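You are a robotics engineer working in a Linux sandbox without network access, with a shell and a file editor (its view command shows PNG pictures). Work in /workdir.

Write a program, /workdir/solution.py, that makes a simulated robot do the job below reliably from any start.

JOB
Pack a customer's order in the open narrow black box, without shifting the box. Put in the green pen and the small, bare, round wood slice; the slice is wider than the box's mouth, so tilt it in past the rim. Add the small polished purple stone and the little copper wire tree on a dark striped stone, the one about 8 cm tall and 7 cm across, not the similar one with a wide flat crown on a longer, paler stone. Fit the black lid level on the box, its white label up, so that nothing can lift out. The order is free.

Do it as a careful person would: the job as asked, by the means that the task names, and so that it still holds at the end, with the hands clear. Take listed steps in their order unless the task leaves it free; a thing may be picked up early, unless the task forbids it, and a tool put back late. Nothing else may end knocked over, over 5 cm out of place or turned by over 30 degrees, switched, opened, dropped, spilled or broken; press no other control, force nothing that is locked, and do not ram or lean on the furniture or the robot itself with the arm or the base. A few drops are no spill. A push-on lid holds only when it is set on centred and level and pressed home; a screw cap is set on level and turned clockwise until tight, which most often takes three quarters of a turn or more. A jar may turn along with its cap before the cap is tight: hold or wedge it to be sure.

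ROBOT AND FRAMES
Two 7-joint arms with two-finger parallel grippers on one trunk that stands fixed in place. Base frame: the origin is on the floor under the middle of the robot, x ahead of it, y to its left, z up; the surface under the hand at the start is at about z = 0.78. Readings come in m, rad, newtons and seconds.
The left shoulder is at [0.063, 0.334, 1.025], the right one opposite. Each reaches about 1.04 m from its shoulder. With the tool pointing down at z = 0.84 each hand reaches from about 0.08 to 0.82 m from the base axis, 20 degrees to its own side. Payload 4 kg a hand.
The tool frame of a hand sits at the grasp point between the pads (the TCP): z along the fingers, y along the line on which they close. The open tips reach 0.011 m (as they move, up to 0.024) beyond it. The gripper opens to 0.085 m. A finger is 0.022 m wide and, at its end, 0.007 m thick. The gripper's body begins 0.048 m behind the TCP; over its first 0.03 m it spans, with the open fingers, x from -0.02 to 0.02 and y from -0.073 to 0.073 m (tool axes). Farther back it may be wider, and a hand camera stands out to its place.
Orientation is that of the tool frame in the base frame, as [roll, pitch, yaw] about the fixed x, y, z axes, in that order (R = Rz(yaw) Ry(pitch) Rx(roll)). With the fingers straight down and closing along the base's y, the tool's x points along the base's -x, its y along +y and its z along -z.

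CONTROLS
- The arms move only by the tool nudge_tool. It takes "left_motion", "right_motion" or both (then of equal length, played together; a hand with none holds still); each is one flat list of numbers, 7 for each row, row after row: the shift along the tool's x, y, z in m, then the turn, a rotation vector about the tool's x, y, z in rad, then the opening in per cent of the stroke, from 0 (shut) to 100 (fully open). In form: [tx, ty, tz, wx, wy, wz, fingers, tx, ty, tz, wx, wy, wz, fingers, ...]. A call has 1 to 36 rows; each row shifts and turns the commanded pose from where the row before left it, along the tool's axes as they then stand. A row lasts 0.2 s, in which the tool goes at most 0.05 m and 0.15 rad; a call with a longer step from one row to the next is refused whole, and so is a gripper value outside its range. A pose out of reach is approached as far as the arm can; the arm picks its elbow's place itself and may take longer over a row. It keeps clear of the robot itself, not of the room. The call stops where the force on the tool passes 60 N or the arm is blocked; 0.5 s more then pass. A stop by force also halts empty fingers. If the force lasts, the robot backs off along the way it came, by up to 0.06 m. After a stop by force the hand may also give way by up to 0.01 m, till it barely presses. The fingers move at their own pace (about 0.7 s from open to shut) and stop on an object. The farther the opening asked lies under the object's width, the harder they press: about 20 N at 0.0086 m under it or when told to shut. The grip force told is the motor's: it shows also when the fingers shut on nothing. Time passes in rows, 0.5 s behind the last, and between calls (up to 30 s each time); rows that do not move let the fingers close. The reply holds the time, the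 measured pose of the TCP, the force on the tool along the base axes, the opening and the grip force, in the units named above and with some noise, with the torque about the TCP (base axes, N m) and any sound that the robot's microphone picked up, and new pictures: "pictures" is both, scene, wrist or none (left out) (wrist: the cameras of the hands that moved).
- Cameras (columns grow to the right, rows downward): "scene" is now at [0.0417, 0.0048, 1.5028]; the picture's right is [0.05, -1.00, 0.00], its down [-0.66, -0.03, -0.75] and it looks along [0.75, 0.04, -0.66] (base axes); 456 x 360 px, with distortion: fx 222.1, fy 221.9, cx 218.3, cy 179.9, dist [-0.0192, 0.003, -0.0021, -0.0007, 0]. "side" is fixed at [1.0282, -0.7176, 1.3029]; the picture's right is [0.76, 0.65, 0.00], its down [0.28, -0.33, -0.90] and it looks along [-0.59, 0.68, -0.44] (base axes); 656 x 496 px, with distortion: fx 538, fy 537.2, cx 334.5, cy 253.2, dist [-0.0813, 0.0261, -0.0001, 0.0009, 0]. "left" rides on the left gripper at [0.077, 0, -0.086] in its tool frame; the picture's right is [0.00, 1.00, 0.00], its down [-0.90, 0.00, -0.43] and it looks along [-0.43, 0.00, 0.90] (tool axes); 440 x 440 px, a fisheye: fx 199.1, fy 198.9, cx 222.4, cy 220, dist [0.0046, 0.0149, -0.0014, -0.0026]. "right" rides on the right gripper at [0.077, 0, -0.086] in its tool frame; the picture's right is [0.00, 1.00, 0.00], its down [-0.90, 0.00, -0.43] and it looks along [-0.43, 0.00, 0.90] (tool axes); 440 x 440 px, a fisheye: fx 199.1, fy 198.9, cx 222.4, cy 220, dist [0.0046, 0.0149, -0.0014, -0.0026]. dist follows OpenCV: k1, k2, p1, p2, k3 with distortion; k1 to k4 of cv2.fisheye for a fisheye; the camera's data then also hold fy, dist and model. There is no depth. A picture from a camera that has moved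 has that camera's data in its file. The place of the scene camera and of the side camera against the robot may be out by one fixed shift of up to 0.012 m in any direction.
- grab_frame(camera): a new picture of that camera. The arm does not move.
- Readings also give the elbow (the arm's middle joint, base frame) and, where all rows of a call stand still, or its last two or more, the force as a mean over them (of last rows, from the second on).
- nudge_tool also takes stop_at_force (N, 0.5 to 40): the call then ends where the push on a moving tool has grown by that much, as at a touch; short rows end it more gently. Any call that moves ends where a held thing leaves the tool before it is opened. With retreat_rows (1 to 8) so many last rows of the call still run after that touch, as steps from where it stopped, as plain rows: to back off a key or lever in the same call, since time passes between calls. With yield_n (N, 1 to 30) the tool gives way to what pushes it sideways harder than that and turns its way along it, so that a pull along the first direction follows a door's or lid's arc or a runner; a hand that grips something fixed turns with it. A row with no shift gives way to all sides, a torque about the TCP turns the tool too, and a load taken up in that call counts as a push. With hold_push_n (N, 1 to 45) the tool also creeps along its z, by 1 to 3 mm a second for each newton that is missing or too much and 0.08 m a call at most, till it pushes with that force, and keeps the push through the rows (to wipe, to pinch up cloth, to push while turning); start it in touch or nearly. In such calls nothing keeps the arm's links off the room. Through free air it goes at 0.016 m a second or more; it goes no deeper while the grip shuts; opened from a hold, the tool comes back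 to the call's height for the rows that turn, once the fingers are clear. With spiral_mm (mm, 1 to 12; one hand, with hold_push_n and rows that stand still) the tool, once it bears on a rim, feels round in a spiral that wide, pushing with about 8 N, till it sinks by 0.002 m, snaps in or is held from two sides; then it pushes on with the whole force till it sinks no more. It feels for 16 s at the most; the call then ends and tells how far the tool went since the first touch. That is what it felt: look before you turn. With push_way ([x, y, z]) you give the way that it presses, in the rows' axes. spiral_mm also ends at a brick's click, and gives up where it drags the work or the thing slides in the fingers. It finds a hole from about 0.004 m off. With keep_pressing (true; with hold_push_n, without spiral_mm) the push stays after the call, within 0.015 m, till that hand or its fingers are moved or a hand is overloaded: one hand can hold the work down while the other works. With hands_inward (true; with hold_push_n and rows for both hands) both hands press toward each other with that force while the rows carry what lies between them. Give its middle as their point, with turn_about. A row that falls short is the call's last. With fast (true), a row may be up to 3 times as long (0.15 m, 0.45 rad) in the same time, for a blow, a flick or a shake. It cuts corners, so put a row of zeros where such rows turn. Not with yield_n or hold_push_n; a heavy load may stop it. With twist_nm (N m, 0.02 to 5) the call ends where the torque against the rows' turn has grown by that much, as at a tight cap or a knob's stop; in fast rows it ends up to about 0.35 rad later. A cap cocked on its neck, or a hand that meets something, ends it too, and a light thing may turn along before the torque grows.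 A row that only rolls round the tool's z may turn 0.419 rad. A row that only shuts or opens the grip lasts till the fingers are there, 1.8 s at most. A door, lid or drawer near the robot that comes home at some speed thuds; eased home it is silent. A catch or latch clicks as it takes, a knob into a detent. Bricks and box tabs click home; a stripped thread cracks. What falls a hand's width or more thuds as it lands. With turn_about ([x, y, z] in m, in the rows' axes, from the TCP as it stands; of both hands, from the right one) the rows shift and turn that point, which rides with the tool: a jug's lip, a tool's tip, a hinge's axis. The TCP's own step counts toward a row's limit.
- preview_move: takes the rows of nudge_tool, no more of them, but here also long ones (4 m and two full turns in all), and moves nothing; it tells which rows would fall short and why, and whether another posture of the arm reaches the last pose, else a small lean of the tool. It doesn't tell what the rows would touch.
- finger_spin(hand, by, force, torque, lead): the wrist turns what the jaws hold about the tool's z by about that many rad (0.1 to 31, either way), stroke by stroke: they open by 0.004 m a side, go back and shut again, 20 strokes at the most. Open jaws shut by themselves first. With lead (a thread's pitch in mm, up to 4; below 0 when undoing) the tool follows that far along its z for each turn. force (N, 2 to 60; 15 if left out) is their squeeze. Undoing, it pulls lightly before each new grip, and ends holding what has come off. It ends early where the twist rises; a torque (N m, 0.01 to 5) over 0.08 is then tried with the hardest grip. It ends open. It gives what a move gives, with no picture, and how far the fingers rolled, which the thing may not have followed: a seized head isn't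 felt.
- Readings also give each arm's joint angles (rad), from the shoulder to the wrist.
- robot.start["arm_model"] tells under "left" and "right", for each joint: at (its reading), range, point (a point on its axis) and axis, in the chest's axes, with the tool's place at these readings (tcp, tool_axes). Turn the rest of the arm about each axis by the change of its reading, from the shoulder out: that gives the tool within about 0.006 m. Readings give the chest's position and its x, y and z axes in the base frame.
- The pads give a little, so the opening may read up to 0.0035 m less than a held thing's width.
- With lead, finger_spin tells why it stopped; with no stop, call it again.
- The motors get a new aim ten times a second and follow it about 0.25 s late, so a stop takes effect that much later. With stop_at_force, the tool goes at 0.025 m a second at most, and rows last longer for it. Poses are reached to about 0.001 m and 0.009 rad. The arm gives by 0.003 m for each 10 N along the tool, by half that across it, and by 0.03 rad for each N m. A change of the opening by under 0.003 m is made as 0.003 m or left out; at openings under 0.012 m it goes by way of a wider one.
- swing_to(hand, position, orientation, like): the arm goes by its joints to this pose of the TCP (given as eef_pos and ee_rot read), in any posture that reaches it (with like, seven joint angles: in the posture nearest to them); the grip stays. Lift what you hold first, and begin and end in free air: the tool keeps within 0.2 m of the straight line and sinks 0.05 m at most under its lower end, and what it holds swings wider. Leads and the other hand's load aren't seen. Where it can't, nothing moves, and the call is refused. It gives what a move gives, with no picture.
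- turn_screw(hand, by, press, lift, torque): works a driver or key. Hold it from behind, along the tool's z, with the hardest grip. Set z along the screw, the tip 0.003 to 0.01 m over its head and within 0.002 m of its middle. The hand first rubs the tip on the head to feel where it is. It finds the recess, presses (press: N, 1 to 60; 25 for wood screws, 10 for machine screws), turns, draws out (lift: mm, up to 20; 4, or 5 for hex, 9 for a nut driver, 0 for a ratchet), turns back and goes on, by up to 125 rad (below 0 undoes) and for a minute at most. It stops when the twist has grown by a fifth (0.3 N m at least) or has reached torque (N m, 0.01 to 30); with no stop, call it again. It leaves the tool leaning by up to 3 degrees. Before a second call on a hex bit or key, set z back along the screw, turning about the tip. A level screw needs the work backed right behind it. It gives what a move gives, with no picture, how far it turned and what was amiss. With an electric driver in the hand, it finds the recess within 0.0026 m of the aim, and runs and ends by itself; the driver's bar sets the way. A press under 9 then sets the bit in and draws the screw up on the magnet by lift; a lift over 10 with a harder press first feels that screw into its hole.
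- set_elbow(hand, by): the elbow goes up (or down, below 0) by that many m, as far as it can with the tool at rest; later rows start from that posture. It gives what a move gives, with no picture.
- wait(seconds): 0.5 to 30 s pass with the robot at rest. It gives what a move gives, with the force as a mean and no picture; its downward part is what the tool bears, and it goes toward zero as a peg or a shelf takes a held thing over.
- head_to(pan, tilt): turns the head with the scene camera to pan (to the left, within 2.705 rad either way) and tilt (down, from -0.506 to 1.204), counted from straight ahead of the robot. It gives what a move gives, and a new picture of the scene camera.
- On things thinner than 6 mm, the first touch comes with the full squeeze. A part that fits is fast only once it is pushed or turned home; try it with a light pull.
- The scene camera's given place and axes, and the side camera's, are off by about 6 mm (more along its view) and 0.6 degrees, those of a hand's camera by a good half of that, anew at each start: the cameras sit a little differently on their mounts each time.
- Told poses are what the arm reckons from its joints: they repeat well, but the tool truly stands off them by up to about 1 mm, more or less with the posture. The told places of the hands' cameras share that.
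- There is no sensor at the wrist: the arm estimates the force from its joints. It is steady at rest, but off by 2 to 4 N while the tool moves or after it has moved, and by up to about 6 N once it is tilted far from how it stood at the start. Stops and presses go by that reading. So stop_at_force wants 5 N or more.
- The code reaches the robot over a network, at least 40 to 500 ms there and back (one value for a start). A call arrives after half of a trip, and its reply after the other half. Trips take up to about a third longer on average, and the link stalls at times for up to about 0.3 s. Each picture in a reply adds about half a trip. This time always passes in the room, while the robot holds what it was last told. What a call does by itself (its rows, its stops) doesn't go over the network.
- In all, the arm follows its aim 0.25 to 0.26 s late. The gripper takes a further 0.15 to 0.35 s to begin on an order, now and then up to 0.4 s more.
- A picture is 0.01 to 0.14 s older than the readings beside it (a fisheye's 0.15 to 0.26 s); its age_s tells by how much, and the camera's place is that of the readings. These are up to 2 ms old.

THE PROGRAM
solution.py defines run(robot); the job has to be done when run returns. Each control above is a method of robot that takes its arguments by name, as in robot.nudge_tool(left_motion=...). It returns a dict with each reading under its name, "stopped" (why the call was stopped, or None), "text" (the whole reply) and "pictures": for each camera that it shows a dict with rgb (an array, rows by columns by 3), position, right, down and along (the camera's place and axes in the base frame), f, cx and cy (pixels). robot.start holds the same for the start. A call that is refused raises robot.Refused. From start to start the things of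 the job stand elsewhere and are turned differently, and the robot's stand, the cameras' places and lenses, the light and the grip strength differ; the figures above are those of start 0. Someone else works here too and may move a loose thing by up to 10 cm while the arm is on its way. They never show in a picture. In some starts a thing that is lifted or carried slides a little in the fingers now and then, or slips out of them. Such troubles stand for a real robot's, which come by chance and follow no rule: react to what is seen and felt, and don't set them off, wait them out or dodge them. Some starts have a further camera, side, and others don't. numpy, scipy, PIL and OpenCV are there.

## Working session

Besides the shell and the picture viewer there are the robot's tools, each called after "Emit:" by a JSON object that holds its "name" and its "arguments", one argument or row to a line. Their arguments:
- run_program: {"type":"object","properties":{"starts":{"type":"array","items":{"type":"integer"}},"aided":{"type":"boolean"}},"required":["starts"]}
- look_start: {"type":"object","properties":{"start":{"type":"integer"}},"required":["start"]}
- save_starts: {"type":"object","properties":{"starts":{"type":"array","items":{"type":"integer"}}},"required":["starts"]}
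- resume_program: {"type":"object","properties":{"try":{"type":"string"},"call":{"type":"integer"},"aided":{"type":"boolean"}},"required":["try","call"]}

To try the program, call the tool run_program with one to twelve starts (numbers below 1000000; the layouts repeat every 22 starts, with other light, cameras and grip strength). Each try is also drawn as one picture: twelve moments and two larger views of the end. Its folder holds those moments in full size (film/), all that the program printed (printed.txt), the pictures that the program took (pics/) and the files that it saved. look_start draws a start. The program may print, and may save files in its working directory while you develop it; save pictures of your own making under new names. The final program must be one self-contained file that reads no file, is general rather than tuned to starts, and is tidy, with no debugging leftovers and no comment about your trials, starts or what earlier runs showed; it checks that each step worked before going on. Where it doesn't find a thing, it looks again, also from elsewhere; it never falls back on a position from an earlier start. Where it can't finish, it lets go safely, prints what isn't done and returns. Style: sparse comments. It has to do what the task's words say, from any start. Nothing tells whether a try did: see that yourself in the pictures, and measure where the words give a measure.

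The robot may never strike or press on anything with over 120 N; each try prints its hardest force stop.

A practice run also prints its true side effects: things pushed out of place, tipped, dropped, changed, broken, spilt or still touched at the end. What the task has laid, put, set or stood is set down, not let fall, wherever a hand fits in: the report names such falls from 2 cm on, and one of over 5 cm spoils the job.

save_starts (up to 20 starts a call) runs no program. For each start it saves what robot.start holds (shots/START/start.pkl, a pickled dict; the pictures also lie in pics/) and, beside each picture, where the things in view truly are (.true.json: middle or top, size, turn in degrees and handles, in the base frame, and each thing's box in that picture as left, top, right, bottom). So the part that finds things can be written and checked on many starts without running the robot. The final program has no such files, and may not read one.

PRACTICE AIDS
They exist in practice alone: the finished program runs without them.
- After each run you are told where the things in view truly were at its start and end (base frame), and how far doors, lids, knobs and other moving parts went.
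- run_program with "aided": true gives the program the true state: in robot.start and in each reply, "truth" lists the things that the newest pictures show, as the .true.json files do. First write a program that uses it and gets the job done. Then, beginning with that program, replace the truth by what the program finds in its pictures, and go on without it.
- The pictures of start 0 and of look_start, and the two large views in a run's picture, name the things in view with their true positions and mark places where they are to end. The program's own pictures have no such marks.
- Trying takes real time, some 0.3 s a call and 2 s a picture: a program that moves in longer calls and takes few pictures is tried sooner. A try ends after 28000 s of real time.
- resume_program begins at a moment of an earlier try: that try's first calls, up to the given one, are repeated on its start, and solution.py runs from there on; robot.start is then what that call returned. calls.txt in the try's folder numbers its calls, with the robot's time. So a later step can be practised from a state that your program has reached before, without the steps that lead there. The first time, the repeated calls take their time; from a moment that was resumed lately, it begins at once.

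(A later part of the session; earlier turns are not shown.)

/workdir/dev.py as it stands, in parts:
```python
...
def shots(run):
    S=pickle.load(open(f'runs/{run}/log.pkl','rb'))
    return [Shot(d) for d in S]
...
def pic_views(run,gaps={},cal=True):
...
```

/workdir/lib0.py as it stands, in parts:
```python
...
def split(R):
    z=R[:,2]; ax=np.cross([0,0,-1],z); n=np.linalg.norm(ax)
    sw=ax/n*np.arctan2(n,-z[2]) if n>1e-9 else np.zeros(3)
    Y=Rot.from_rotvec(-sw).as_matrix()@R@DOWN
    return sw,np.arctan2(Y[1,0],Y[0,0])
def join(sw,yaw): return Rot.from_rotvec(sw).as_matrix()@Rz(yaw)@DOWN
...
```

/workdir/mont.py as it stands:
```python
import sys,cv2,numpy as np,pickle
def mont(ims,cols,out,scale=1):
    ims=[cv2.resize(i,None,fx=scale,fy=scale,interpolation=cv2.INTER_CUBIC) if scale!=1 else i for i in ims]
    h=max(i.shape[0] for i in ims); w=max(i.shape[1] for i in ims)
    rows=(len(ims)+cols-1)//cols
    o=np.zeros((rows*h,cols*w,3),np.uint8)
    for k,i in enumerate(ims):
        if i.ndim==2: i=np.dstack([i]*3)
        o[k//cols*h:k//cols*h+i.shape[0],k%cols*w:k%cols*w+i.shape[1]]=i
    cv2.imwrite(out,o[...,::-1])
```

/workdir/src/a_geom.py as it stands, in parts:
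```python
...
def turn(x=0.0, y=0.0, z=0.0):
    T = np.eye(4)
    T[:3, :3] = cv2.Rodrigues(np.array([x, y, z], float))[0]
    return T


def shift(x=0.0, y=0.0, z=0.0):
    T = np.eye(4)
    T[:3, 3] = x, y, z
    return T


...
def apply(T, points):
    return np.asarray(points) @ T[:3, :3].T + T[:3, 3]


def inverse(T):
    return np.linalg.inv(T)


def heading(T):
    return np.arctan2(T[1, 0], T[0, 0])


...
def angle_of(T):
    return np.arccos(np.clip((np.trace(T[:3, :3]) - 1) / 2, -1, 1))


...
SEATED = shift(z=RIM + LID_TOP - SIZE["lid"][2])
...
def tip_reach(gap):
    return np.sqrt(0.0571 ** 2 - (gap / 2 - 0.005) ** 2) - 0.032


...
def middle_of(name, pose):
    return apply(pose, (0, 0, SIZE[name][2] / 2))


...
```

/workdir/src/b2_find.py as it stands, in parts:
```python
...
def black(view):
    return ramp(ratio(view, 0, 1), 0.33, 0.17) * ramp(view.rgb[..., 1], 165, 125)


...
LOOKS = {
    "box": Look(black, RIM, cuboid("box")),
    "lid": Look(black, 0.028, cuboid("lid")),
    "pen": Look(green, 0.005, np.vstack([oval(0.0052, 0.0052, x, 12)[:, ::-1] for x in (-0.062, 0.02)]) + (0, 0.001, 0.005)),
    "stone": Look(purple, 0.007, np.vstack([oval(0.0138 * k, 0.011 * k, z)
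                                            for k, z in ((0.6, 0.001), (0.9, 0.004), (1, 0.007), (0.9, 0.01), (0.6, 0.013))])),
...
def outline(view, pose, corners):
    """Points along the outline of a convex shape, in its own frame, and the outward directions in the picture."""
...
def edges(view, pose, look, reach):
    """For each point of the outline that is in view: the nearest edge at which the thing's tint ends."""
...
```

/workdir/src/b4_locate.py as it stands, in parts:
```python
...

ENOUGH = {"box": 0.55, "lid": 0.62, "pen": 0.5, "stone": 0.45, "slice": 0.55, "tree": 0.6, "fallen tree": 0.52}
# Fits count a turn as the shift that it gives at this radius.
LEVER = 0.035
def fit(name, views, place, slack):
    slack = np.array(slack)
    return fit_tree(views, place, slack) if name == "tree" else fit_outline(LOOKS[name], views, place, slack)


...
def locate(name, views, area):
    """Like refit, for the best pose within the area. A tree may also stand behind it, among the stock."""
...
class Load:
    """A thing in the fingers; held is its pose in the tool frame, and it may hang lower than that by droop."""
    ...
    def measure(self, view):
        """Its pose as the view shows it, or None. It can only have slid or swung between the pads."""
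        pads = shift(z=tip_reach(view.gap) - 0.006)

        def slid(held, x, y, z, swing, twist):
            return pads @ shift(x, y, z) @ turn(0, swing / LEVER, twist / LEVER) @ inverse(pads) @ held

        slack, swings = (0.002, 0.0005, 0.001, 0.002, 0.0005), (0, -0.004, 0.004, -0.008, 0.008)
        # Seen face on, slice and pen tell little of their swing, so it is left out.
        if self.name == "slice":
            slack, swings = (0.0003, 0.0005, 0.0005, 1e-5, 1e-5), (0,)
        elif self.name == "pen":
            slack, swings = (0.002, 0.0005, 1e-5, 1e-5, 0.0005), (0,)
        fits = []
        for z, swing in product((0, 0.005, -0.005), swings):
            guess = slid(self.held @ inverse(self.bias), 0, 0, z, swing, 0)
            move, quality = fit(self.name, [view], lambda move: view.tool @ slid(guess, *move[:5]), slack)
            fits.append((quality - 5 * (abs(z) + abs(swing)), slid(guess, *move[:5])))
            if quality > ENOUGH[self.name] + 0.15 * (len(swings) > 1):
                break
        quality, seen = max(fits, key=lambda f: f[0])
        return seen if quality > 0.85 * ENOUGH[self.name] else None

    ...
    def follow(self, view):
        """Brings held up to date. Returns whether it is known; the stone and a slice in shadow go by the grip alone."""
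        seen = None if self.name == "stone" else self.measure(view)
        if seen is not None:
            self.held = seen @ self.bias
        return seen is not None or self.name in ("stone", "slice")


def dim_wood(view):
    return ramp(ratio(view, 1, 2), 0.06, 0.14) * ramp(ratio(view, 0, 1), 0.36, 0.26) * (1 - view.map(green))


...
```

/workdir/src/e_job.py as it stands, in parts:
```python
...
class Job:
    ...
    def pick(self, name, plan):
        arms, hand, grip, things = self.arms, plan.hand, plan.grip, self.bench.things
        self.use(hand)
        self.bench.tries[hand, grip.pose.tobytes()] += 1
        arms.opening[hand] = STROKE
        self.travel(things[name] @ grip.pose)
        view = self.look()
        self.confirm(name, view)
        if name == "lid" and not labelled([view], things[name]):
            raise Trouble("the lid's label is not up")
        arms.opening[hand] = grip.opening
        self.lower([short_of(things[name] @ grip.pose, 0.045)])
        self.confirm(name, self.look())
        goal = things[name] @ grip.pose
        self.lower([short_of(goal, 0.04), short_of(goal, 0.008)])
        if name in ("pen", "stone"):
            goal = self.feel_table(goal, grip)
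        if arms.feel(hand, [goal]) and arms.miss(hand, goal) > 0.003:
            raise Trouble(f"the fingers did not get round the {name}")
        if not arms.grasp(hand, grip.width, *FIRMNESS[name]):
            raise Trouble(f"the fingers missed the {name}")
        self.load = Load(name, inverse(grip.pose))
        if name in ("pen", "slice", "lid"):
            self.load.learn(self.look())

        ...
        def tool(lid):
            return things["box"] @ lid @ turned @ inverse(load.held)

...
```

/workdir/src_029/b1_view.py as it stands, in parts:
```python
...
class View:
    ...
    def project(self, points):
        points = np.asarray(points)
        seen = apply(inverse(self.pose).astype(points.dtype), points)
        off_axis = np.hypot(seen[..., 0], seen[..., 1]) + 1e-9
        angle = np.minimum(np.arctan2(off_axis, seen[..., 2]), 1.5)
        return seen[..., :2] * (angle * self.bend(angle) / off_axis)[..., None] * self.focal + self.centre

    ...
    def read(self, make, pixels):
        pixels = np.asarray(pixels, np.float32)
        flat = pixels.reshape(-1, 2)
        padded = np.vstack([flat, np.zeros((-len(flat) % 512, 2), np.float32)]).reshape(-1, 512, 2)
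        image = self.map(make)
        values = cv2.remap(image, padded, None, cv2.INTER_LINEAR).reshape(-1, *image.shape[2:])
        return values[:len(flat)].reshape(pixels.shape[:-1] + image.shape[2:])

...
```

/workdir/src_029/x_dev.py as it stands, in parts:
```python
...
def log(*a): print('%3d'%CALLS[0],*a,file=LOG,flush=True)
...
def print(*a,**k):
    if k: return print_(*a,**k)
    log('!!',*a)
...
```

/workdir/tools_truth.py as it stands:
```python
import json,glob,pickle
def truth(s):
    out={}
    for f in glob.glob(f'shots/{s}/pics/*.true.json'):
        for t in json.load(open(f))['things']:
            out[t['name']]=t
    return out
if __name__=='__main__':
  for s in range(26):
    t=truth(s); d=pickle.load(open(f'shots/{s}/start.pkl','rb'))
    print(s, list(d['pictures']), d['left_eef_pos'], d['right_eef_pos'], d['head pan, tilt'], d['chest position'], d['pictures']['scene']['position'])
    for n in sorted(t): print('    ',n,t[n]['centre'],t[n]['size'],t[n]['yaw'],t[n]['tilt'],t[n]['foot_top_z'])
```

```bash
cd /workdir && cut -c1-240 runs/036_start18/log.txt; grep -h "grasp True 0.02" runs/0[23]*/log.txt | sort -k5 -n | head -5; cat boxtrack.py
```

```text
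 28 survey [ 0.332  0.668 -0.432] {'box': [0.494, 0.117], 'lid': [0.436, 0.319], 'stone': [0.455, -0.15], 'slice': [0.527, -0.251], 'tree': [0.582, -0.098]}
 30   see box True true off [-0.6, -0.3, -0.5] -0.4° tilt 0/0
 30   in_box pen True -17 [-6.4, 7.1, 10.0]
 30 PICK stone left cost 0.0 direct end 1 [ 0.455 -0.15 ] lean 0 w 22
 32   see stone True true off [-2.6, -1.2, 3.0] 6.1° tilt 106/0
 34   see stone True true off [-3.1, -0.8, 3.0] 6.6° tilt 106/0
 36   table -0.9
 39    stop: stopped in row 2 (left hand): the held thing left the tool; the commanded pose is now the measured one
 40   grasp True 0.014 20.9
 44   inhand stone True q 0.44 gap 0.0140 slid [0, 0, 0] 0° TRUE slide [3, 0, -5] tilt 69/20
 44   see box True true off [-0.2, 2.1, -0.5] -0.8° tilt 0/0
 45   release stone bottom 15.0 gap 0.014
 49   see box True true off [-1.1, 0.3, -0.5] -0.2° tilt 0/0
 49   in_box stone True 57 [57.0, -17.3, 17.0]
 49   in ['pen', 'stone'] pen [-7, 9] t36 z[0.782, 0.797] | box [-1, 0] t0 z[0.78, 0.877] | stone [57, -17] t101 z[0.781, 0.814]
 49 PICK slice right cost 0.9 direct end 1 [ 0.527 -0.251] lean 55 w 68
 52   see slice True true off [-1.4, 0.6, 0.0] -23.0° tilt 0/0
 54   see slice True true off [-1.7, 0.2, 0.0] -23.0° tilt 0/0
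 57   grasp True 0.0676 20.0
 61   inhand slice True q 0.59 gap 0.0676 slid [4, 0, -3] 0° TRUE slide [0, -2, 1] tilt 62/62
 61   see box True true off [0.9, 0.7, -0.5] 0.0° tilt 0/0
 62   release slice bottom 5.8 gap 0.0672
 66   see box True true off [0.8, -0.4, -0.5] -0.5° tilt 0/0
 66   in_box slice True 23 [24.8, 5.7, 36.0]
 66   in ['pen', 'slice', 'stone'] pen [-5, 16] t54 z[0.78, 0.796] | box [1, 0] t0 z[0.78, 0.877] | slice [25, 6] t58 z[0.777, 0.854] | stone [61, -20] t90 z[0.78, 0.815]
 68   see box True true off [1.0, -0.2, -0.5] -0.3° tilt 0/0
 68   in_box slice True 23 [24.9, 5.9, 36.0]
 68 PICK tree right cost 0.1 direct end 1 [ 0.582 -0.098] lean 0 w 65
 70   see tree True true off [0.6, -1.2, 0.5] -0.4° tilt 0/0
 72   see tree True true off [1.0, -1.9, 0.5] -1.9° tilt 0/0
 72 !! tree: the tree has moved
 76   see box True true off [1.1, -0.2, -0.5] -0.3° tilt 0/0
 76   in_box slice True 22 [25.1, 5.9, 36.0]
 76 PICK tree right cost 0.4 direct end 1 [ 0.522 -0.16 ] lean 0 w 65
 78   see tree True true off [0.8, -1.4, 0.5] -0.7° tilt 0/0
 80   see tree True true off [0.7, -1.4, 0.5] -1.4° tilt 0/0
 83   grasp True 0.0652 20.5
 86   inhand tree True q 0.82 gap 0.0652 slid [2, 2, 1] 2° TRUE slide [1, 0, 0] tilt 9/9
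 86   see box True true off [1.0, 1.1, -0.5] -0.7° tilt 0/0
 87   release tree bottom 7.6 gap 0.0652
 91   see box True true off [0.6, -0.5, -0.5] -0.2° tilt 0/0
 91   in_box tree True -37 [-37.8, -3.4, 46.0]
 91   in ['pen', 'slice', 'stone', 'tree'] pen [-2, 24] t59 z[0.779, 0.797] | box [1, 0] t0 z[0.78, 0.877] | slice [25, 5] t59 z[0.777, 0.854] | tree [-38, -3] t8 z[0.781, 0.871] | stone [62, -20] t90 z[0.78, 0.815]
 95   see box True true off [-0.8, 0.5, -0.5] -0.8° tilt 0/0
 95 PICK lid left cost 0.5 direct end 1 [0.436 0.319] lean 0 w 75
 97   see lid True true off [0.6, 0.3, 0.0] -0.1° tilt 0/0
 99   see lid True true off [-0.0, 0.2, 0.0] 0.0° tilt 0/0
102   grasp True 0.0744 6.9
106   inhand lid True q 0.86 gap 0.0744 slid [0, 0, 0] 0° TRUE slide [0, 0, 0] tilt 1/0
108   inhand lid True q 0.94 gap 0.0748 slid [-1, 0, 2] 0° TRUE slide [0, 0, 3] tilt 0/0
108   release lid bottom 72.5 gap 0.0748
119   pressed
119   on q 0.95 ['lid', 'pen', 'slice', 'stone', 'tree'] pen [-4, 24] t55 z[0.779, 0.797] | box [-1, 0] t0 z[0.78, 0.877] | slice [24, 5] t59 z[0.777, 0.854] | tree [-41, -5] t8 z[0.782, 0.87] | stone [60, -20] t90 z[0.78, 0.815] | lid [-1,
120 !! The order is packed and the lid is on.
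 58   grasp True 0.0203 3.5
 56   grasp True 0.0221 5.3
 57   grasp True 0.0218 5.4
 57   grasp True 0.0221 5.5
 69   grasp True 0.0216 6.3
from dev import *
for run in sys.argv[1:]:
    last=None; print(run)
    for s in shots(run):
        t=s['truth'].get('box')
        if t:
            p=np.array([*np.array(t['centre'][:2])*1000,t['yaw']])
            if last is None or np.linalg.norm(p-last)>2.5: print('  ',s['call'],s['by'],s['load'],p.round(0),'tilt',t['tilt']); last=p
```

```bash
cd /workdir && cat > t47.py <<'E'
from dev import *
for p in sorted(glob.glob('runs/0[23][5-9]_start*/log.pkl')):
    run=p.split('/')[1]
    if int(run[:3])<int(sys.argv[1]): continue
    last=None; o=[]; first=None
    for s in shots(run):
        t=s['truth'].get('box')
        if t:
            q=np.array([*np.array(t['centre'][:2])*1000,t['yaw']])
            if last is None: last=first=q
            d=q-last; d[2]=(d[2]+90)%180-90
            if np.linalg.norm(d)>2.2: o.append('%d %s/%s %s'%(s['call'],s['by'],s['load'],d.round(0).astype(int).tolist())); last=q
    if o: print(run,' | '.join(o))
E
python3 t47.py 26
```

```text
026_start11 199 survey/None [17, -1, -11]
026_start12 221 survey/None [-1, -6, -5]
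026_start13 84 look_into_box/None [3, -2, -2] | 118 check_load/lid [2, 1, 0]
026_start15 136 look_into_box/None [0, -3, 0]
026_start16 139 check_load/lid [-2, -3, -3]
026_start17 83 look_into_box/None [0, -2, -1] | 115 check_load/lid [-2, -1, 0]
026_start5 64 look_into_box/None [-3, 0, -1] | 132 check_load/lid [2, 1, -1]
026_start9 63 look_into_box/None [1, -3, -1]
027_start18 121 look_into_box/None [2, 1, 1]
027_start21 99 look_into_box/None [1, 2, 0] | 114 check_load/lid [-2, -1, 0]
027_start22 63 look_into_box/None [-1, -2, 0]
027_start23 98 look_into_box/None [3, 2, -1] | 145 check_load/lid [-2, -2, 0]
027_start24 109 look_into_box/None [-1, -7, 0] | 114 look_into_box/None [-1, -7, 1]
027_start25 138 check_load/lid [1, 2, 1]
027_start26 111 check_load/lid [-1, -2, 0]
027_start28 253 check_load/lid [1, -3, 0]
028_start24 64 look_into_box/None [-4, 1, 0] | 128 look_into_box/None [-2, -2, 1]
028_start27 80 look_into_box/None [-2, -1, -1] | 180 survey/None [-3, -21, 4]
029_start24 143 check_load/lid [-2, -1, 0]
029_start31 63 look_into_box/None [1, -2, 0] | 121 look_into_box/None [0, 3, -1]
029_start32 140 survey/None [4, 1, -2] | 262 press_lid/None [-4, 0, 2]
029_start33 89 look_into_box/None [1, 2, 1]
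029_start35 117 check_load/lid [3, 1, 0]
029_start38 175 check_load/lid [-1, -2, 0]
029_start39 165 look_into_box/None [5, 4, 2] | 197 check_load/lid [-1, -3, 0] | 201 press_lid/None [-3, -2, -2]
029_start40 98 look_into_box/None [-1, -2, 0]
035_start100 124 look_into_box/None [-2, 0, -1] | 157 check_load/lid [2, 2, 0]
035_start13 121 check_load/lid [4, 0, 0]
035_start21 114 check_load/lid [-1, 2, 0]
035_start7 63 look_into_box/None [-1, 3, 0] | 80 look_into_box/None [-2, -2, 0]
036_start18 66 look_into_box/None [-1, 5, -1]
```

```bash
cd /workdir && cat > t48.py <<'E'
import glob,re,numpy as np,sys
for name in ('slice','pen','tree','lid','stone'):
    rows=[]
    for p in sorted(glob.glob('runs/0[23][5-9]_start*/log.txt')):
        if int(p[5:8])<26: continue
        for l in open(p):
            m=re.search(r'(\d+) +inhand %s (\w+) q ([\d.-]+) gap ([\d.]+) slid (\[.*?\]) (\d+)° TRUE slide (\[.*?\]) tilt (\d+)/(\d+)'%name,l)
            if m: rows.append((p[5:-8],int(m[1]),m[2],float(m[3]),np.array(eval(m[5])),np.array(eval(m[7])),int(m[8]),int(m[9])))
    e=np.array([np.linalg.norm(r[4]-r[5]) for r in rows]); t=np.array([np.linalg.norm(r[5]) for r in rows])
    print(name,len(rows),'err mean %.1f max %.1f | none mean %.1f max %.1f'%(e.mean(),e.max(),t.mean(),t.max()))
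    for r,a,b in zip(rows,e,t):
        if a>4.2 or (name=='slice' and b>4): print('   ',r[0],r[1],r[2],r[3],r[4],r[5],r[6],r[7])
E
python3 t48.py
```

```text
slice 50 err mean 2.9 max 8.1 | none mean 1.9 max 4.6
    027_start22 89 True 0.62 [4 0 0] [2 1 4] 63 62
    027_start24 97 True 0.73 [ 3  0 -4] [1 1 1] 61 61
    027_start26 74 True 0.59 [ 0  0 -7] [-3  1 -1] 61 61
    028_start26 151 True 0.59 [ 0  0 -9] [-4  1 -2] 60 62
    029_start33 84 True 0.68 [ 0 -2 -7] [-3 -2 -2] 60 62
    029_start38 118 True 0.77 [ 5  0 -5] [1 0 2] 61 62
    029_start38 121 True 0.77 [ 5  0 -5] [2 0 2] 61 62
    035_start104 76 True 0.53 [ 5  0 -5] [2 1 1] 62 62
    036_start18 61 True 0.59 [ 4  0 -3] [ 0 -2  1] 62 62
pen 48 err mean 2.4 max 5.7 | none mean 2.1 max 5.7
    028_start23 59 True 0.7 [0 1 2] [ 1 -3 -2] 26 26
    029_start33 47 True 0.76 [-2  0  3] [ 1 -1 -1] 26 26
    029_start36 82 True 0.89 [-1 -1  2] [-2  2 -1] 152 26
tree 48 err mean 2.0 max 4.2 | none mean 1.1 max 2.4
    027_start28 231 True 0.88 [ 2  0 -2] [-1  0  1] 8 9
lid 84 err mean 1.7 max 7.3 | none mean 2.3 max 13.0
    035_start100 155 True 0.78 [-1  2 -4] [-2  0  0] 0 0
    035_start6 254 True 0.79 [ 0  2 14] [1 0 7] 0 0
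    035_start6 256 True 0.84 [ 0  3 13] [1 1 6] 1 0
stone 48 err mean 1.7 max 5.8 | none mean 1.7 max 5.8
    036_start18 44 True 0.44 [0 0 0] [ 3  0 -5] 69 20
```

```bash
cd /workdir && cat > t49.py <<'E'
from dev import *
def q(view,held):
    pads = shift(z=tip_reach(view.gap) - 0.006); out=[]
    def slid(held, x, y, z, swing, twist):
        return pads @ shift(x, y, z) @ turn(0, swing / LEVER, twist / LEVER) @ inverse(pads) @ held
    for z in (0,0.005,-0.005):
        g=slid(held,0,0,z,0,0)
        m,ql=fit('slice',[view],lambda m:view.tool@slid(g,*m[:5]),(0.0003, 0.0005, 0.0005, 1e-5, 1e-5))
        out.append('%.2f %s'%(ql,np.round((middle_of('slice',slid(g,*m[:5]))-middle_of('slice',held))*1000).astype(int).tolist()))
    return ' '.join('%-18s'%o for o in out)
for p in sorted(glob.glob('runs/0[23][5-9]_start*/log.pkl')):
    run=p.split('/')[1]
    if int(run[:3])<27: continue
    last=None
    for s in shots(run):
        if s['load']=='slice':
            if s['by']=='pick': last=s
            elif last is not None and s['by']=='check_load':
                print('%-13s'%run[1:],q(last['view'],last['held']),'||',q(s['view'],last['held'])); last=None
E
python3 t49.py
```

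```text
27_start18    0.64 [0, -1, 0]    0.68 [0, -1, 1]    0.67 [0, -1, 1]    || 0.77 [0, -1, -2]   0.75 [0, -1, -2]   0.77 [0, -1, -2]  
27_start19    0.81 [0, 2, 0]     0.83 [0, 2, 0]     0.79 [0, 2, 0]     || 0.64 [0, 2, -1]    0.65 [0, 2, -1]    0.65 [0, 2, -1]   
27_start20    0.79 [0, -1, -1]   0.68 [0, -1, -1]   0.63 [2, 0, -3]    || 0.70 [0, 0, -2]    0.69 [0, 0, -2]    0.72 [1, 0, -3]   
27_start21    0.71 [0, 1, 0]     0.73 [0, 1, 0]     0.72 [0, 1, 0]     || 0.66 [1, 0, 0]     0.63 [0, 0, 1]     0.59 [2, 0, -1]   
27_start22    0.63 [0, 1, 0]     0.64 [0, 1, 0]     0.62 [0, 1, -1]    || 0.62 [4, 1, 0]     0.13 [0, 1, 5]     0.61 [6, 1, -3]   
27_start23    0.67 [0, -1, 0]    0.70 [0, -1, 0]    0.67 [0, -1, 0]    || 0.66 [1, 0, 0]     0.69 [0, 0, 1]     0.63 [2, 0, -1]   
27_start24    0.67 [0, 0, 0]     0.67 [0, 0, 0]     0.69 [0, 0, -1]    || 0.54 [0, 0, -1]    0.61 [0, 0, -1]    0.71 [3, 0, -4]   
27_start25    0.75 [0, 2, -1]    0.73 [0, 2, -1]    0.73 [0, 1, -1]    || 0.67 [0, 2, 0]     0.67 [0, 2, 0]     0.67 [0, 2, 0]    
27_start26    0.65 [0, -1, 1]    0.65 [0, -1, 1]    0.65 [0, -1, 1]    || 0.60 [0, 0, -4]    0.59 [0, 0, -4]    0.58 [0, -1, -5]  
27_start27    0.69 [0, 0, 0]     0.72 [0, 0, -1]    0.70 [0, 0, -1]    || 0.74 [1, 0, 0]     0.74 [0, 0, 1]     0.69 [2, 0, -2]   
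27_start28    0.76 [0, 2, -1]    0.75 [0, 2, -1]    0.78 [0, 2, -1]    || 0.67 [0, 2, 0]     0.66 [0, 2, 0]     0.70 [0, 2, 0]    
27_start29    0.74 [0, 1, 0]     0.73 [0, 1, 0]     0.76 [0, 1, 0]     || 0.78 [0, 2, -1]    0.78 [0, 2, -1]    0.74 [0, 2, -1]   
28_start19    0.81 [0, 2, 0]     0.82 [0, 2, 0]     0.82 [0, 2, 0]     || 0.64 [0, 2, -1]    0.63 [0, 2, -1]    0.65 [0, 2, -1]   
28_start21    0.69 [0, 0, 0]     0.70 [0, 0, 0]     0.72 [0, 0, 0]     || 0.61 [2, 1, 0]     0.50 [0, 0, 2]     0.60 [2, 1, -1]   
28_start23    0.69 [0, -1, 1]    0.71 [0, -1, 1]    0.69 [0, -1, 1]    || 0.64 [2, 0, 0]     0.71 [0, 0, 2]     0.52 [2, 0, -3]   
28_start24    0.67 [-1, -1, 0]   0.67 [0, -1, -1]   0.67 [0, -1, -1]   || 0.55 [0, 0, -2]    0.59 [0, 1, -1]    0.68 [2, 0, -5]   
28_start26    0.71 [0, -1, 1]    0.70 [0, -1, 1]    0.71 [0, -1, 1]    || 0.59 [0, -1, -7]   0.61 [0, 0, -7]    0.59 [0, -1, -7]  
28_start27    0.69 [0, 0, -1]    0.67 [0, 0, -1]    0.70 [0, 0, -1]    || 0.78 [0, 0, 1]     0.80 [0, 0, 1]     0.72 [2, 0, -2]   
29_start24    0.64 [-1, -1, 0]   0.67 [0, 0, -2]    0.71 [0, 0, -2]    || 0.74 [0, 0, 0]     0.75 [0, 0, 0]     0.66 [2, 0, -5]   
29_start30    0.75 [0, 1, 0]     0.75 [0, 1, 0]     0.74 [0, 1, 0]     || 0.76 [2, 2, 0]     0.75 [0, 2, 2]     0.74 [2, 2, -1]   
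29_start31    0.65 [0, -2, 0]    0.67 [0, -2, 0]    0.66 [0, -2, 0]    || 0.62 [0, -2, 0]    0.64 [0, -2, 1]    0.66 [2, -1, -2]  
29_start33    0.75 [0, 1, 0]     0.74 [0, 1, 0]     0.64 [2, 0, -3]    || 0.66 [0, -1, -7]   0.67 [0, -1, -6]   0.81 [-2, -1, -5] 
29_start34    0.68 [0, 0, 0]     0.74 [0, 0, 1]     0.61 [0, 0, -1]    || 0.71 [0, -1, 0]    0.72 [0, -1, 0]    0.70 [0, -1, 0]   
29_start35    0.77 [0, 1, 1]     0.79 [0, 1, 1]     0.77 [0, 1, 1]     || 0.71 [1, 2, 0]     0.72 [0, 1, 1]     0.72 [0, 1, 1]    
29_start36    0.66 [0, 1, -1]    0.66 [0, 1, -1]    0.68 [0, 1, -1]    || 0.71 [0, 1, 0]     0.66 [0, 1, 0]     0.67 [0, 0, 0]    
29_start37    0.65 [0, 0, 0]     0.65 [0, 0, 0]     0.65 [0, 0, 0]     || 0.79 [0, -1, 0]    0.78 [0, -1, 0]    0.68 [3, -2, -5]  
29_start38    0.78 [0, 2, 0]     0.77 [0, 2, 0]     0.77 [0, 2, 0]     || 0.38 [0, 1, 2]     0.37 [0, 1, 2]     0.78 [5, 2, -5]   
29_start39    0.81 [1, 0, 0]     0.76 [0, 0, 1]     0.73 [0, 0, 1]     || 0.65 [1, 1, 0]     0.69 [0, 1, 1]     0.68 [0, 1, 1]    
29_start40    0.67 [0, 0, 1]     0.66 [0, 0, 1]     0.66 [0, 0, 1]     || 0.73 [1, 0, 0]     0.72 [0, 0, 1]     0.75 [2, 0, -1]   
35_start100   0.66 [0, 0, -1]    0.66 [0, 0, -1]    0.67 [0, 0, -1]    || 0.75 [0, -1, 0]    0.79 [0, -1, 0]    0.73 [0, -1, 0]   
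35_start101   0.72 [0, 1, 2]     0.71 [0, 1, 2]     0.73 [0, 1, 2]     || 0.68 [0, 2, 0]     0.71 [0, 2, 1]     0.73 [0, 2, 1]    
35_start104   0.77 [0, 2, -1]    0.77 [0, 2, -1]    0.77 [0, 2, -1]    || 0.08 [0, 2, 0]     0.05 [0, 0, 1]     0.45 [4, 1, -5]   
35_start13    0.65 [0, 3, 0]     0.74 [0, 2, -1]    0.69 [0, 2, -1]    || 0.70 [1, 2, 0]     0.76 [0, 2, 1]     0.82 [0, 2, 1]    
35_start18    0.75 [0, 0, 0]     0.74 [0, 0, 0]     0.82 [2, 0, -4]    || 0.13 [0, 1, 0]     0.20 [0, 0, 2]     0.44 [5, 1, -5]   
35_start21    0.76 [0, -1, 0]    0.75 [0, -1, 0]    0.76 [0, -1, 0]    || 0.65 [0, -1, -1]   0.66 [0, -1, -2]   0.65 [0, -1, -2]  
35_start6     0.77 [0, 1, 0]     0.74 [0, 2, 0]     0.74 [0, 1, 0]     || 0.73 [0, 2, 1]     0.66 [0, 2, 1]     0.73 [0, 2, 1]    
35_start7     0.72 [0, 1, 0]     0.73 [0, 1, 0]     0.70 [0, 1, 0]     || 0.74 [0, 0, -1]    0.77 [0, 0, -1]    0.78 [0, 0, -1]   
36_start18    0.73 [0, 0, -1]    0.73 [0, 0, -1]    0.70 [0, 0, -1]    || 0.30 [0, 0, 0]     0.31 [0, 0, 0]     0.58 [4, 0, -5]   
```

```bash
cd /workdir && python3 - <<'E'
p='src/b4_locate.py'; s=open(p).read()
s=s.replace('"lid": 0.62','"lid": 0.56')
old=s[s.index("        slack, swings = (0.002, 0.0005, 0.001"):s.index("        fits = []")]
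new='''        slack, swings, plenty = (0.002, 0.0005, 0.001, 0.002, 0.0005), (0, -0.004, 0.004, -0.008, 0.008), 0.76
        # The view tells little of the pen's swing, so that is left out.
        if self.name == "pen":
            slack, swings, plenty = (0.002, 0.0005, 1e-5, 1e-5, 0.0005), (0,), 0.5
'''
s=s.replace(old,new)
s=s.replace("if quality > ENOUGH[self.name] + 0.15 * (len(swings) > 1):","if quality > plenty:")
old=s[s.index('        """Brings held up to date.'):s.index("def dim_wood")]
new='''        """Brings held up to date. Returns whether it is known; stone and slice have room to spare and go by the grip."""
        if self.name in ("stone", "slice"):
            return True
        seen = self.measure(view)
        if seen is not None:
            self.held = seen @ self.bias
        return seen is not None


'''
s=s.replace(old,new); open(p,'w').write(s)
p='src/e_job.py'; s=open(p).read()
s=s.replace('if name in ("pen", "slice", "lid"):\n            self.load.learn','if name in ("pen", "lid"):\n            self.load.learn'); open(p,'w').write(s)
E
./build.sh; cat runs/030_start100/printed.txt; head -5 runs/030_start100/calls.txt; tail -n +108 runs/030_start100/calls.txt | cut -c1-110 | head -100; ls runs/030_start100/pics | grep png | tail -42 | tr '\n' ' '
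```

```text
pen: stopped in row 9 (left hand): the held thing left the tool; the commanded pose is now the measured one
stone: stopped in row 15 (right hand): the held thing left the tool; the commanded pose is now the measured one
slice: stopped in row 16 (left hand): the held thing left the tool; the commanded pose is now the measured one
lid: the lid does not go on
lid: the lid does not go on
The box was nudged; sliding it back.
The order is packed and the lid is on.
1 3.2 s nudge_tool
2 3.3 s grab_frame
3 3.4 s grab_frame
4 6.2 s nudge_tool
5 6.3 s grab_frame
108 226.2 s grab_frame
109 226.3 s grab_frame
110 229.1 s nudge_tool
111 229.2 s grab_frame
112 229.3 s grab_frame
113 232.1 s nudge_tool
114 232.2 s grab_frame
115 232.3 s grab_frame
116 235.8 s nudge_tool
117 235.8 s grab_frame
118 236.0 s grab_frame
119 238.2 s nudge_tool
120 238.3 s grab_frame
121 238.4 s grab_frame
122 241.6 s nudge_tool
123 241.7 s grab_frame
124 241.8 s grab_frame
125 245.3 s nudge_tool
126 245.3 s grab_frame
127 245.5 s grab_frame
128 248.7 s nudge_tool
129 248.8 s grab_frame
130 248.9 s grab_frame
131 254.7 s nudge_tool
132 266.9 s nudge_tool
133 266.9 s grab_frame
134 271.4 s nudge_tool
135 271.5 s grab_frame
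136 274.8 s nudge_tool
137 276.5 s nudge_tool
138 277.7 s nudge_tool
139 279.5 s nudge_tool
140 281.9 s nudge_tool
141 288.7 s nudge_tool
142 288.8 s grab_frame
143 294.4 s nudge_tool
144 295.6 s nudge_tool
145 301.6 s nudge_tool
146 303.4 s nudge_tool
147 303.4 s grab_frame
148 311.1 s nudge_tool
149 313.6 s set_elbow
150 313.6 s grab_frame
151 318.1 s nudge_tool
152 318.2 s grab_frame
153 321.0 s nudge_tool
154 322.4 s nudge_tool
155 324.2 s nudge_tool
156 324.2 s grab_frame
157 326.5 s nudge_tool
158 330.8 s nudge_tool
159 332.0 s nudge_tool
160 334.2 s nudge_tool
161 339.6 s nudge_tool
162 345.2 s nudge_tool
163 345.2 s grab_frame
164 345.4 s grab_frame
165 348.2 s nudge_tool
166 348.2 s grab_frame
167 348.4 s grab_frame
168 351.2 s nudge_tool
169 351.3 s grab_frame
170 351.4 s grab_frame
171 354.2 s nudge_tool
172 354.3 s grab_frame
173 354.4 s grab_frame
174 357.9 s nudge_tool
175 358.0 s grab_frame
176 358.1 s grab_frame
177 360.3 s nudge_tool
178 360.4 s grab_frame
179 360.5 s grab_frame
180 363.8 s nudge_tool
181 363.8 s grab_frame
182 364.0 s grab_frame
183 367.4 s nudge_tool
184 367.5 s grab_frame
185 367.6 s grab_frame
186 370.8 s nudge_tool
187 370.9 s grab_frame
188 371.0 s grab_frame
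189 376.9 s nudge_tool
190 389.2 s nudge_tool
191 389.3 s grab_frame
192 393.6 s nudge_tool
193 393.7 s grab_frame
194 396.5 s nudge_tool
195 397.9 s nudge_tool
196 399.3 s nudge_tool
197 399.4 s grab_frame
198 401.1 s nudge_tool
199 407.1 s nudge_tool
200 407.2 s grab_frame
201 413.6 s nudge_tool
202 414.9 s nudge_tool
203 421.1 s nudge_tool
204 423.1 s nudge_tool
205 423.2 s grab_frame
206 424.7 s nudge_tool
207 424.8 s grab_frame
315_right.png 317_left.png 318_right.png 320_left.png 321_right.png 323_left.png 324_right.png 327_left.png 329_left.png 332_left.png 336_left.png 339_left.png 341_left.png 344_left.png 346_left.png 349_left.png 352_left.png 363_left.png 364_right.png 366_left.png 367_right.png 370_left.png 371_right.png 373_left.png 374_right.png 376_left.png 377_right.png 379_left.png 380_right.png 382_left.png 383_right.png 385_left.png 386_right.png 388_left.png 389_right.png 392_left.png 396_left.png 398_left.png 402_left.png 405_left.png 407_left.png 411_left.png 
```

```bash
cd /workdir && ls runs/030_start100/pics | grep png | awk -F_ '$1>225 && $1<300' | tr '\n' ' '; python3 - <<'E'
from PIL import Image
import numpy as np,cv2
from mont import mont
import glob
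ims=[]
for n in (327,332,336,339,341,344,346,349,352,402,405,407):
    f=glob.glob(f'runs/030_start100/pics/{n:03d}_*.png')[0]; im=np.array(Image.open(f).convert('RGB'))[40:400,40:400].copy(); cv2.putText(im,str(n),(4,16),0,0.55,(255,255,0),1); ims.append(im)
mont(ims,4,'v/a.png')
E
```

```text
226_left.png 231_left.png 234_left.png 240_left.png 242_left.png 244_left.png 246_left.png 254_left.png 259_left.png 261_left.png 264_left.png 266_left.png 270_left.png 273_left.png 276_left.png 279_left.png 281_left.png 284_left.png 286_left.png 298_left.png 299_right.png 
```

View /workdir/v/a.png

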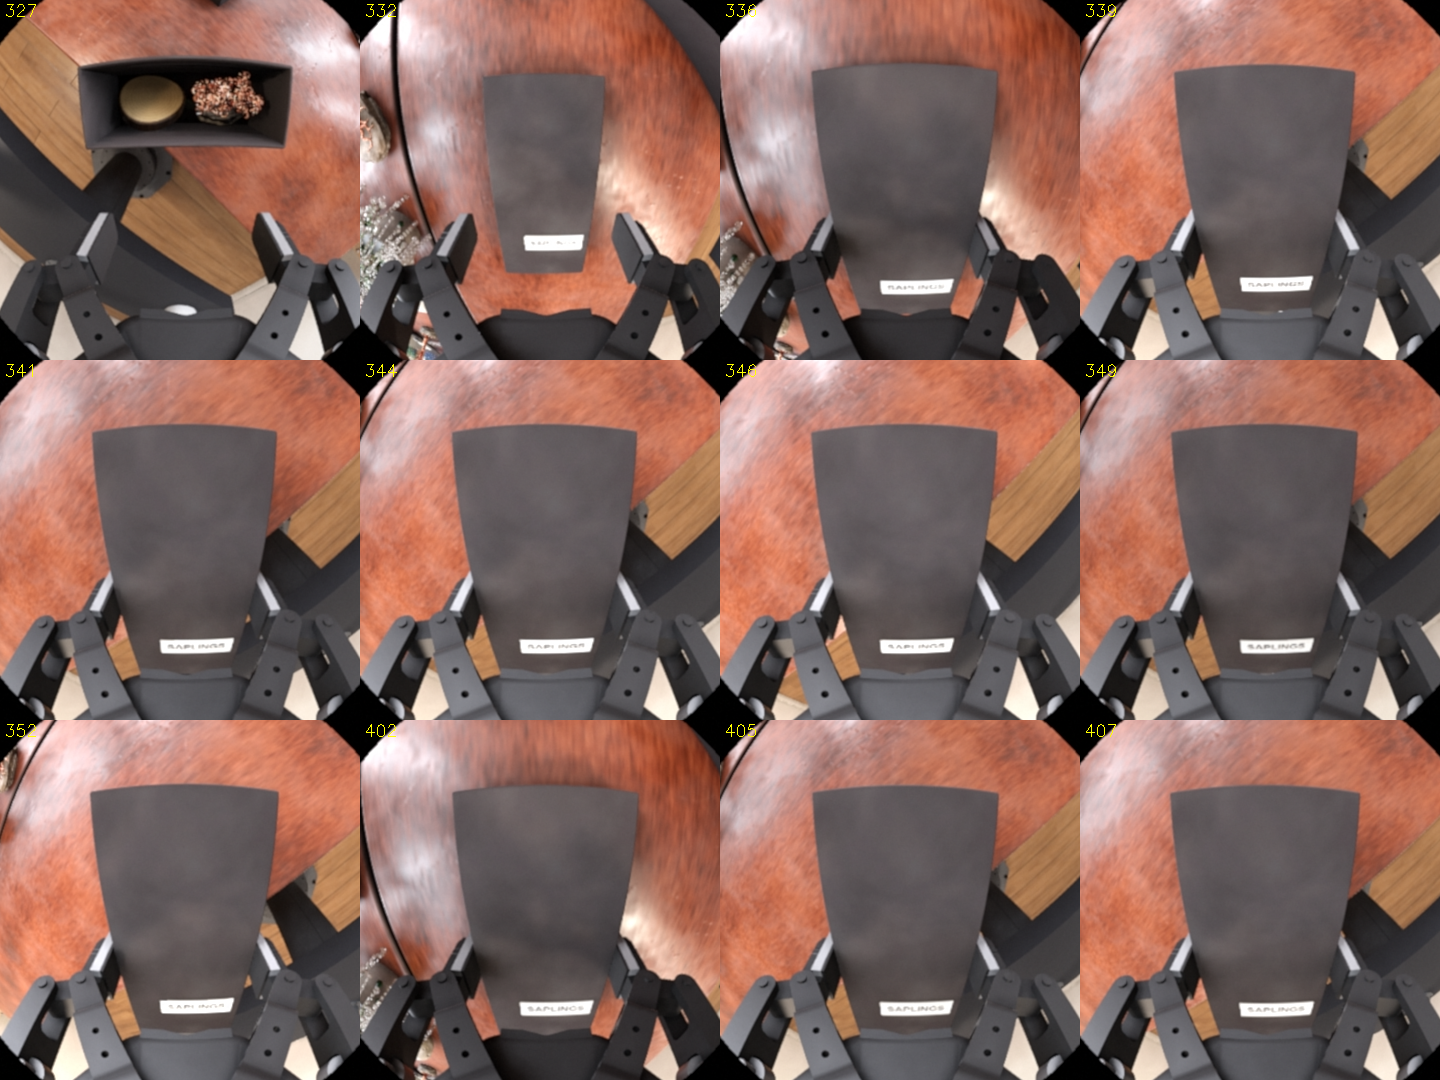

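```bash
cd /workdir && cat > t50.py <<'E'
from dev import *
g={n:0.0746 for n in (273,276,279,281,284,286,336,339,341,344,346,349,352,402,405,407,266,270)}
V=pic_views('030_start100',g)
for learn,later,see in ((336,(339,341,344,346,349,352),327),(402,(405,407),392)):
    box,m=locate('box',[V[see]],(0.35,0.55,-0.05,0.15)); print('box',box[:2,3].round(4),np.degrees(heading(box)).round(1),round(m,2))
    lid,m=locate('lid',[V[learn-4]],(0.4,0.72,0.1,0.6))
    held=inverse(V[learn].tool)@lid; print('held',held[:3,3].round(4),round(m,2))
    L=Load('lid',held); L.learn(V[learn]); print('bias',(L.bias[:3,3]*1000).round(1))
    for n in later:
        ok=L.follow(V[n]); print(n,ok,'slid',((middle_of('lid',L.held)-middle_of('lid',held))*1000).round(1),'%.1f°'%np.degrees(angle_of(inverse(L.held)@held)),'off seat',((inverse(box@SEATED)@V[n].tool@L.held)[:3,3]*1000).round(1),'unslid',((inverse(box@SEATED)@V[n].tool@held)[:3,3]*1000).round(1))
E
python3 t50.py
```

```text
box [0.4425 0.0603] 136.5 0.19
held [0.0013 0.0005 0.0239] 0.38
bias [0.2 0.3 0.1]
339 True slid [-1.8  4.7 -6.7] 0.1° off seat [ 2.3  4.7 44.9] unslid [ 0.5 -0.  38.2]
341 True slid [-2.   4.9 -9.3] 0.2° off seat [-0.3 -0.  10.3] unslid [-2.4 -4.9  1. ]
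344 True slid [-1.8  4.1 -7.6] 0.1° off seat [-0.6 -0.6 46. ] unslid [-2.4 -4.7 38.5]
346 True slid [-1.7  4.  -7.5] 0.3° off seat [ 3.8 -4.7 33. ] unslid [ 1.7 -7.6 25.1]
349 True slid [-1.7  3.8 -7.2] 0.2° off seat [ 0.5  3.7 45.7] unslid [-1.1 -0.1 38.5]
352 True slid [-1.6  3.7 -7. ] 0.9° off seat [ 1.9 -1.3 25.5] unslid [ 0.5 -6.  19.1]
box [0.4462 0.0646] 136.6 0.19
held [0.0006 0.0006 0.0234] 0.38
bias [0.  0.3 1.3]
405 True slid [-1.4  3.9 -8.5] 0.2° off seat [ 0.4  3.9 47.2] unslid [-1.  -0.1 38.7]
407 True slid [ -1.6   4.5 -11.1] 0.1° off seat [ 1.5  0.8 10.2] unslid [-0.2 -3.7 -0.9]
```

```bash
cd /workdir && cat > t51.py <<'E'
from dev import *
g={n:0.0746 for n in (336,339,341,344,346,349,352,402,405,407)}
V=pic_views('030_start100',g)
lid,m=locate('lid',[V[332]],(0.4,0.72,0.1,0.6)); held=inverse(V[336].tool)@lid
L=Load('lid',held); L.learn(V[336]); v=V[339]; seen=L.measure(v); ims=[]
for H,reach in ((held,8),(seen,2)):
    im=cv2.resize(np.uint8(v.rgb),None,fx=2,fy=2,interpolation=cv2.INTER_CUBIC)
    (_,pts,nor,found),n=edges(v,v.tool@H,LOOKS['lid'],reach)
    for p in v.project(apply(v.tool@H,outline(v,v.tool@H,LOOKS['lid'].corners)[0])): cv2.circle(im,tuple(((p+.5)*2).astype(int)),1,(0,255,0),-1)
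    for p in found: cv2.circle(im,tuple(((p+.5)*2).astype(int)),1,(0,255,255),-1)
    ims.append(im[140:760,200:720])
ims.append(cv2.resize(np.uint8(np.dstack([black(v)*255]*3)),None,fx=2,fy=2)[140:760,200:720])
mont(ims,3,'v/a.png')
E
python3 t51.py
```

```text
(no output)
```

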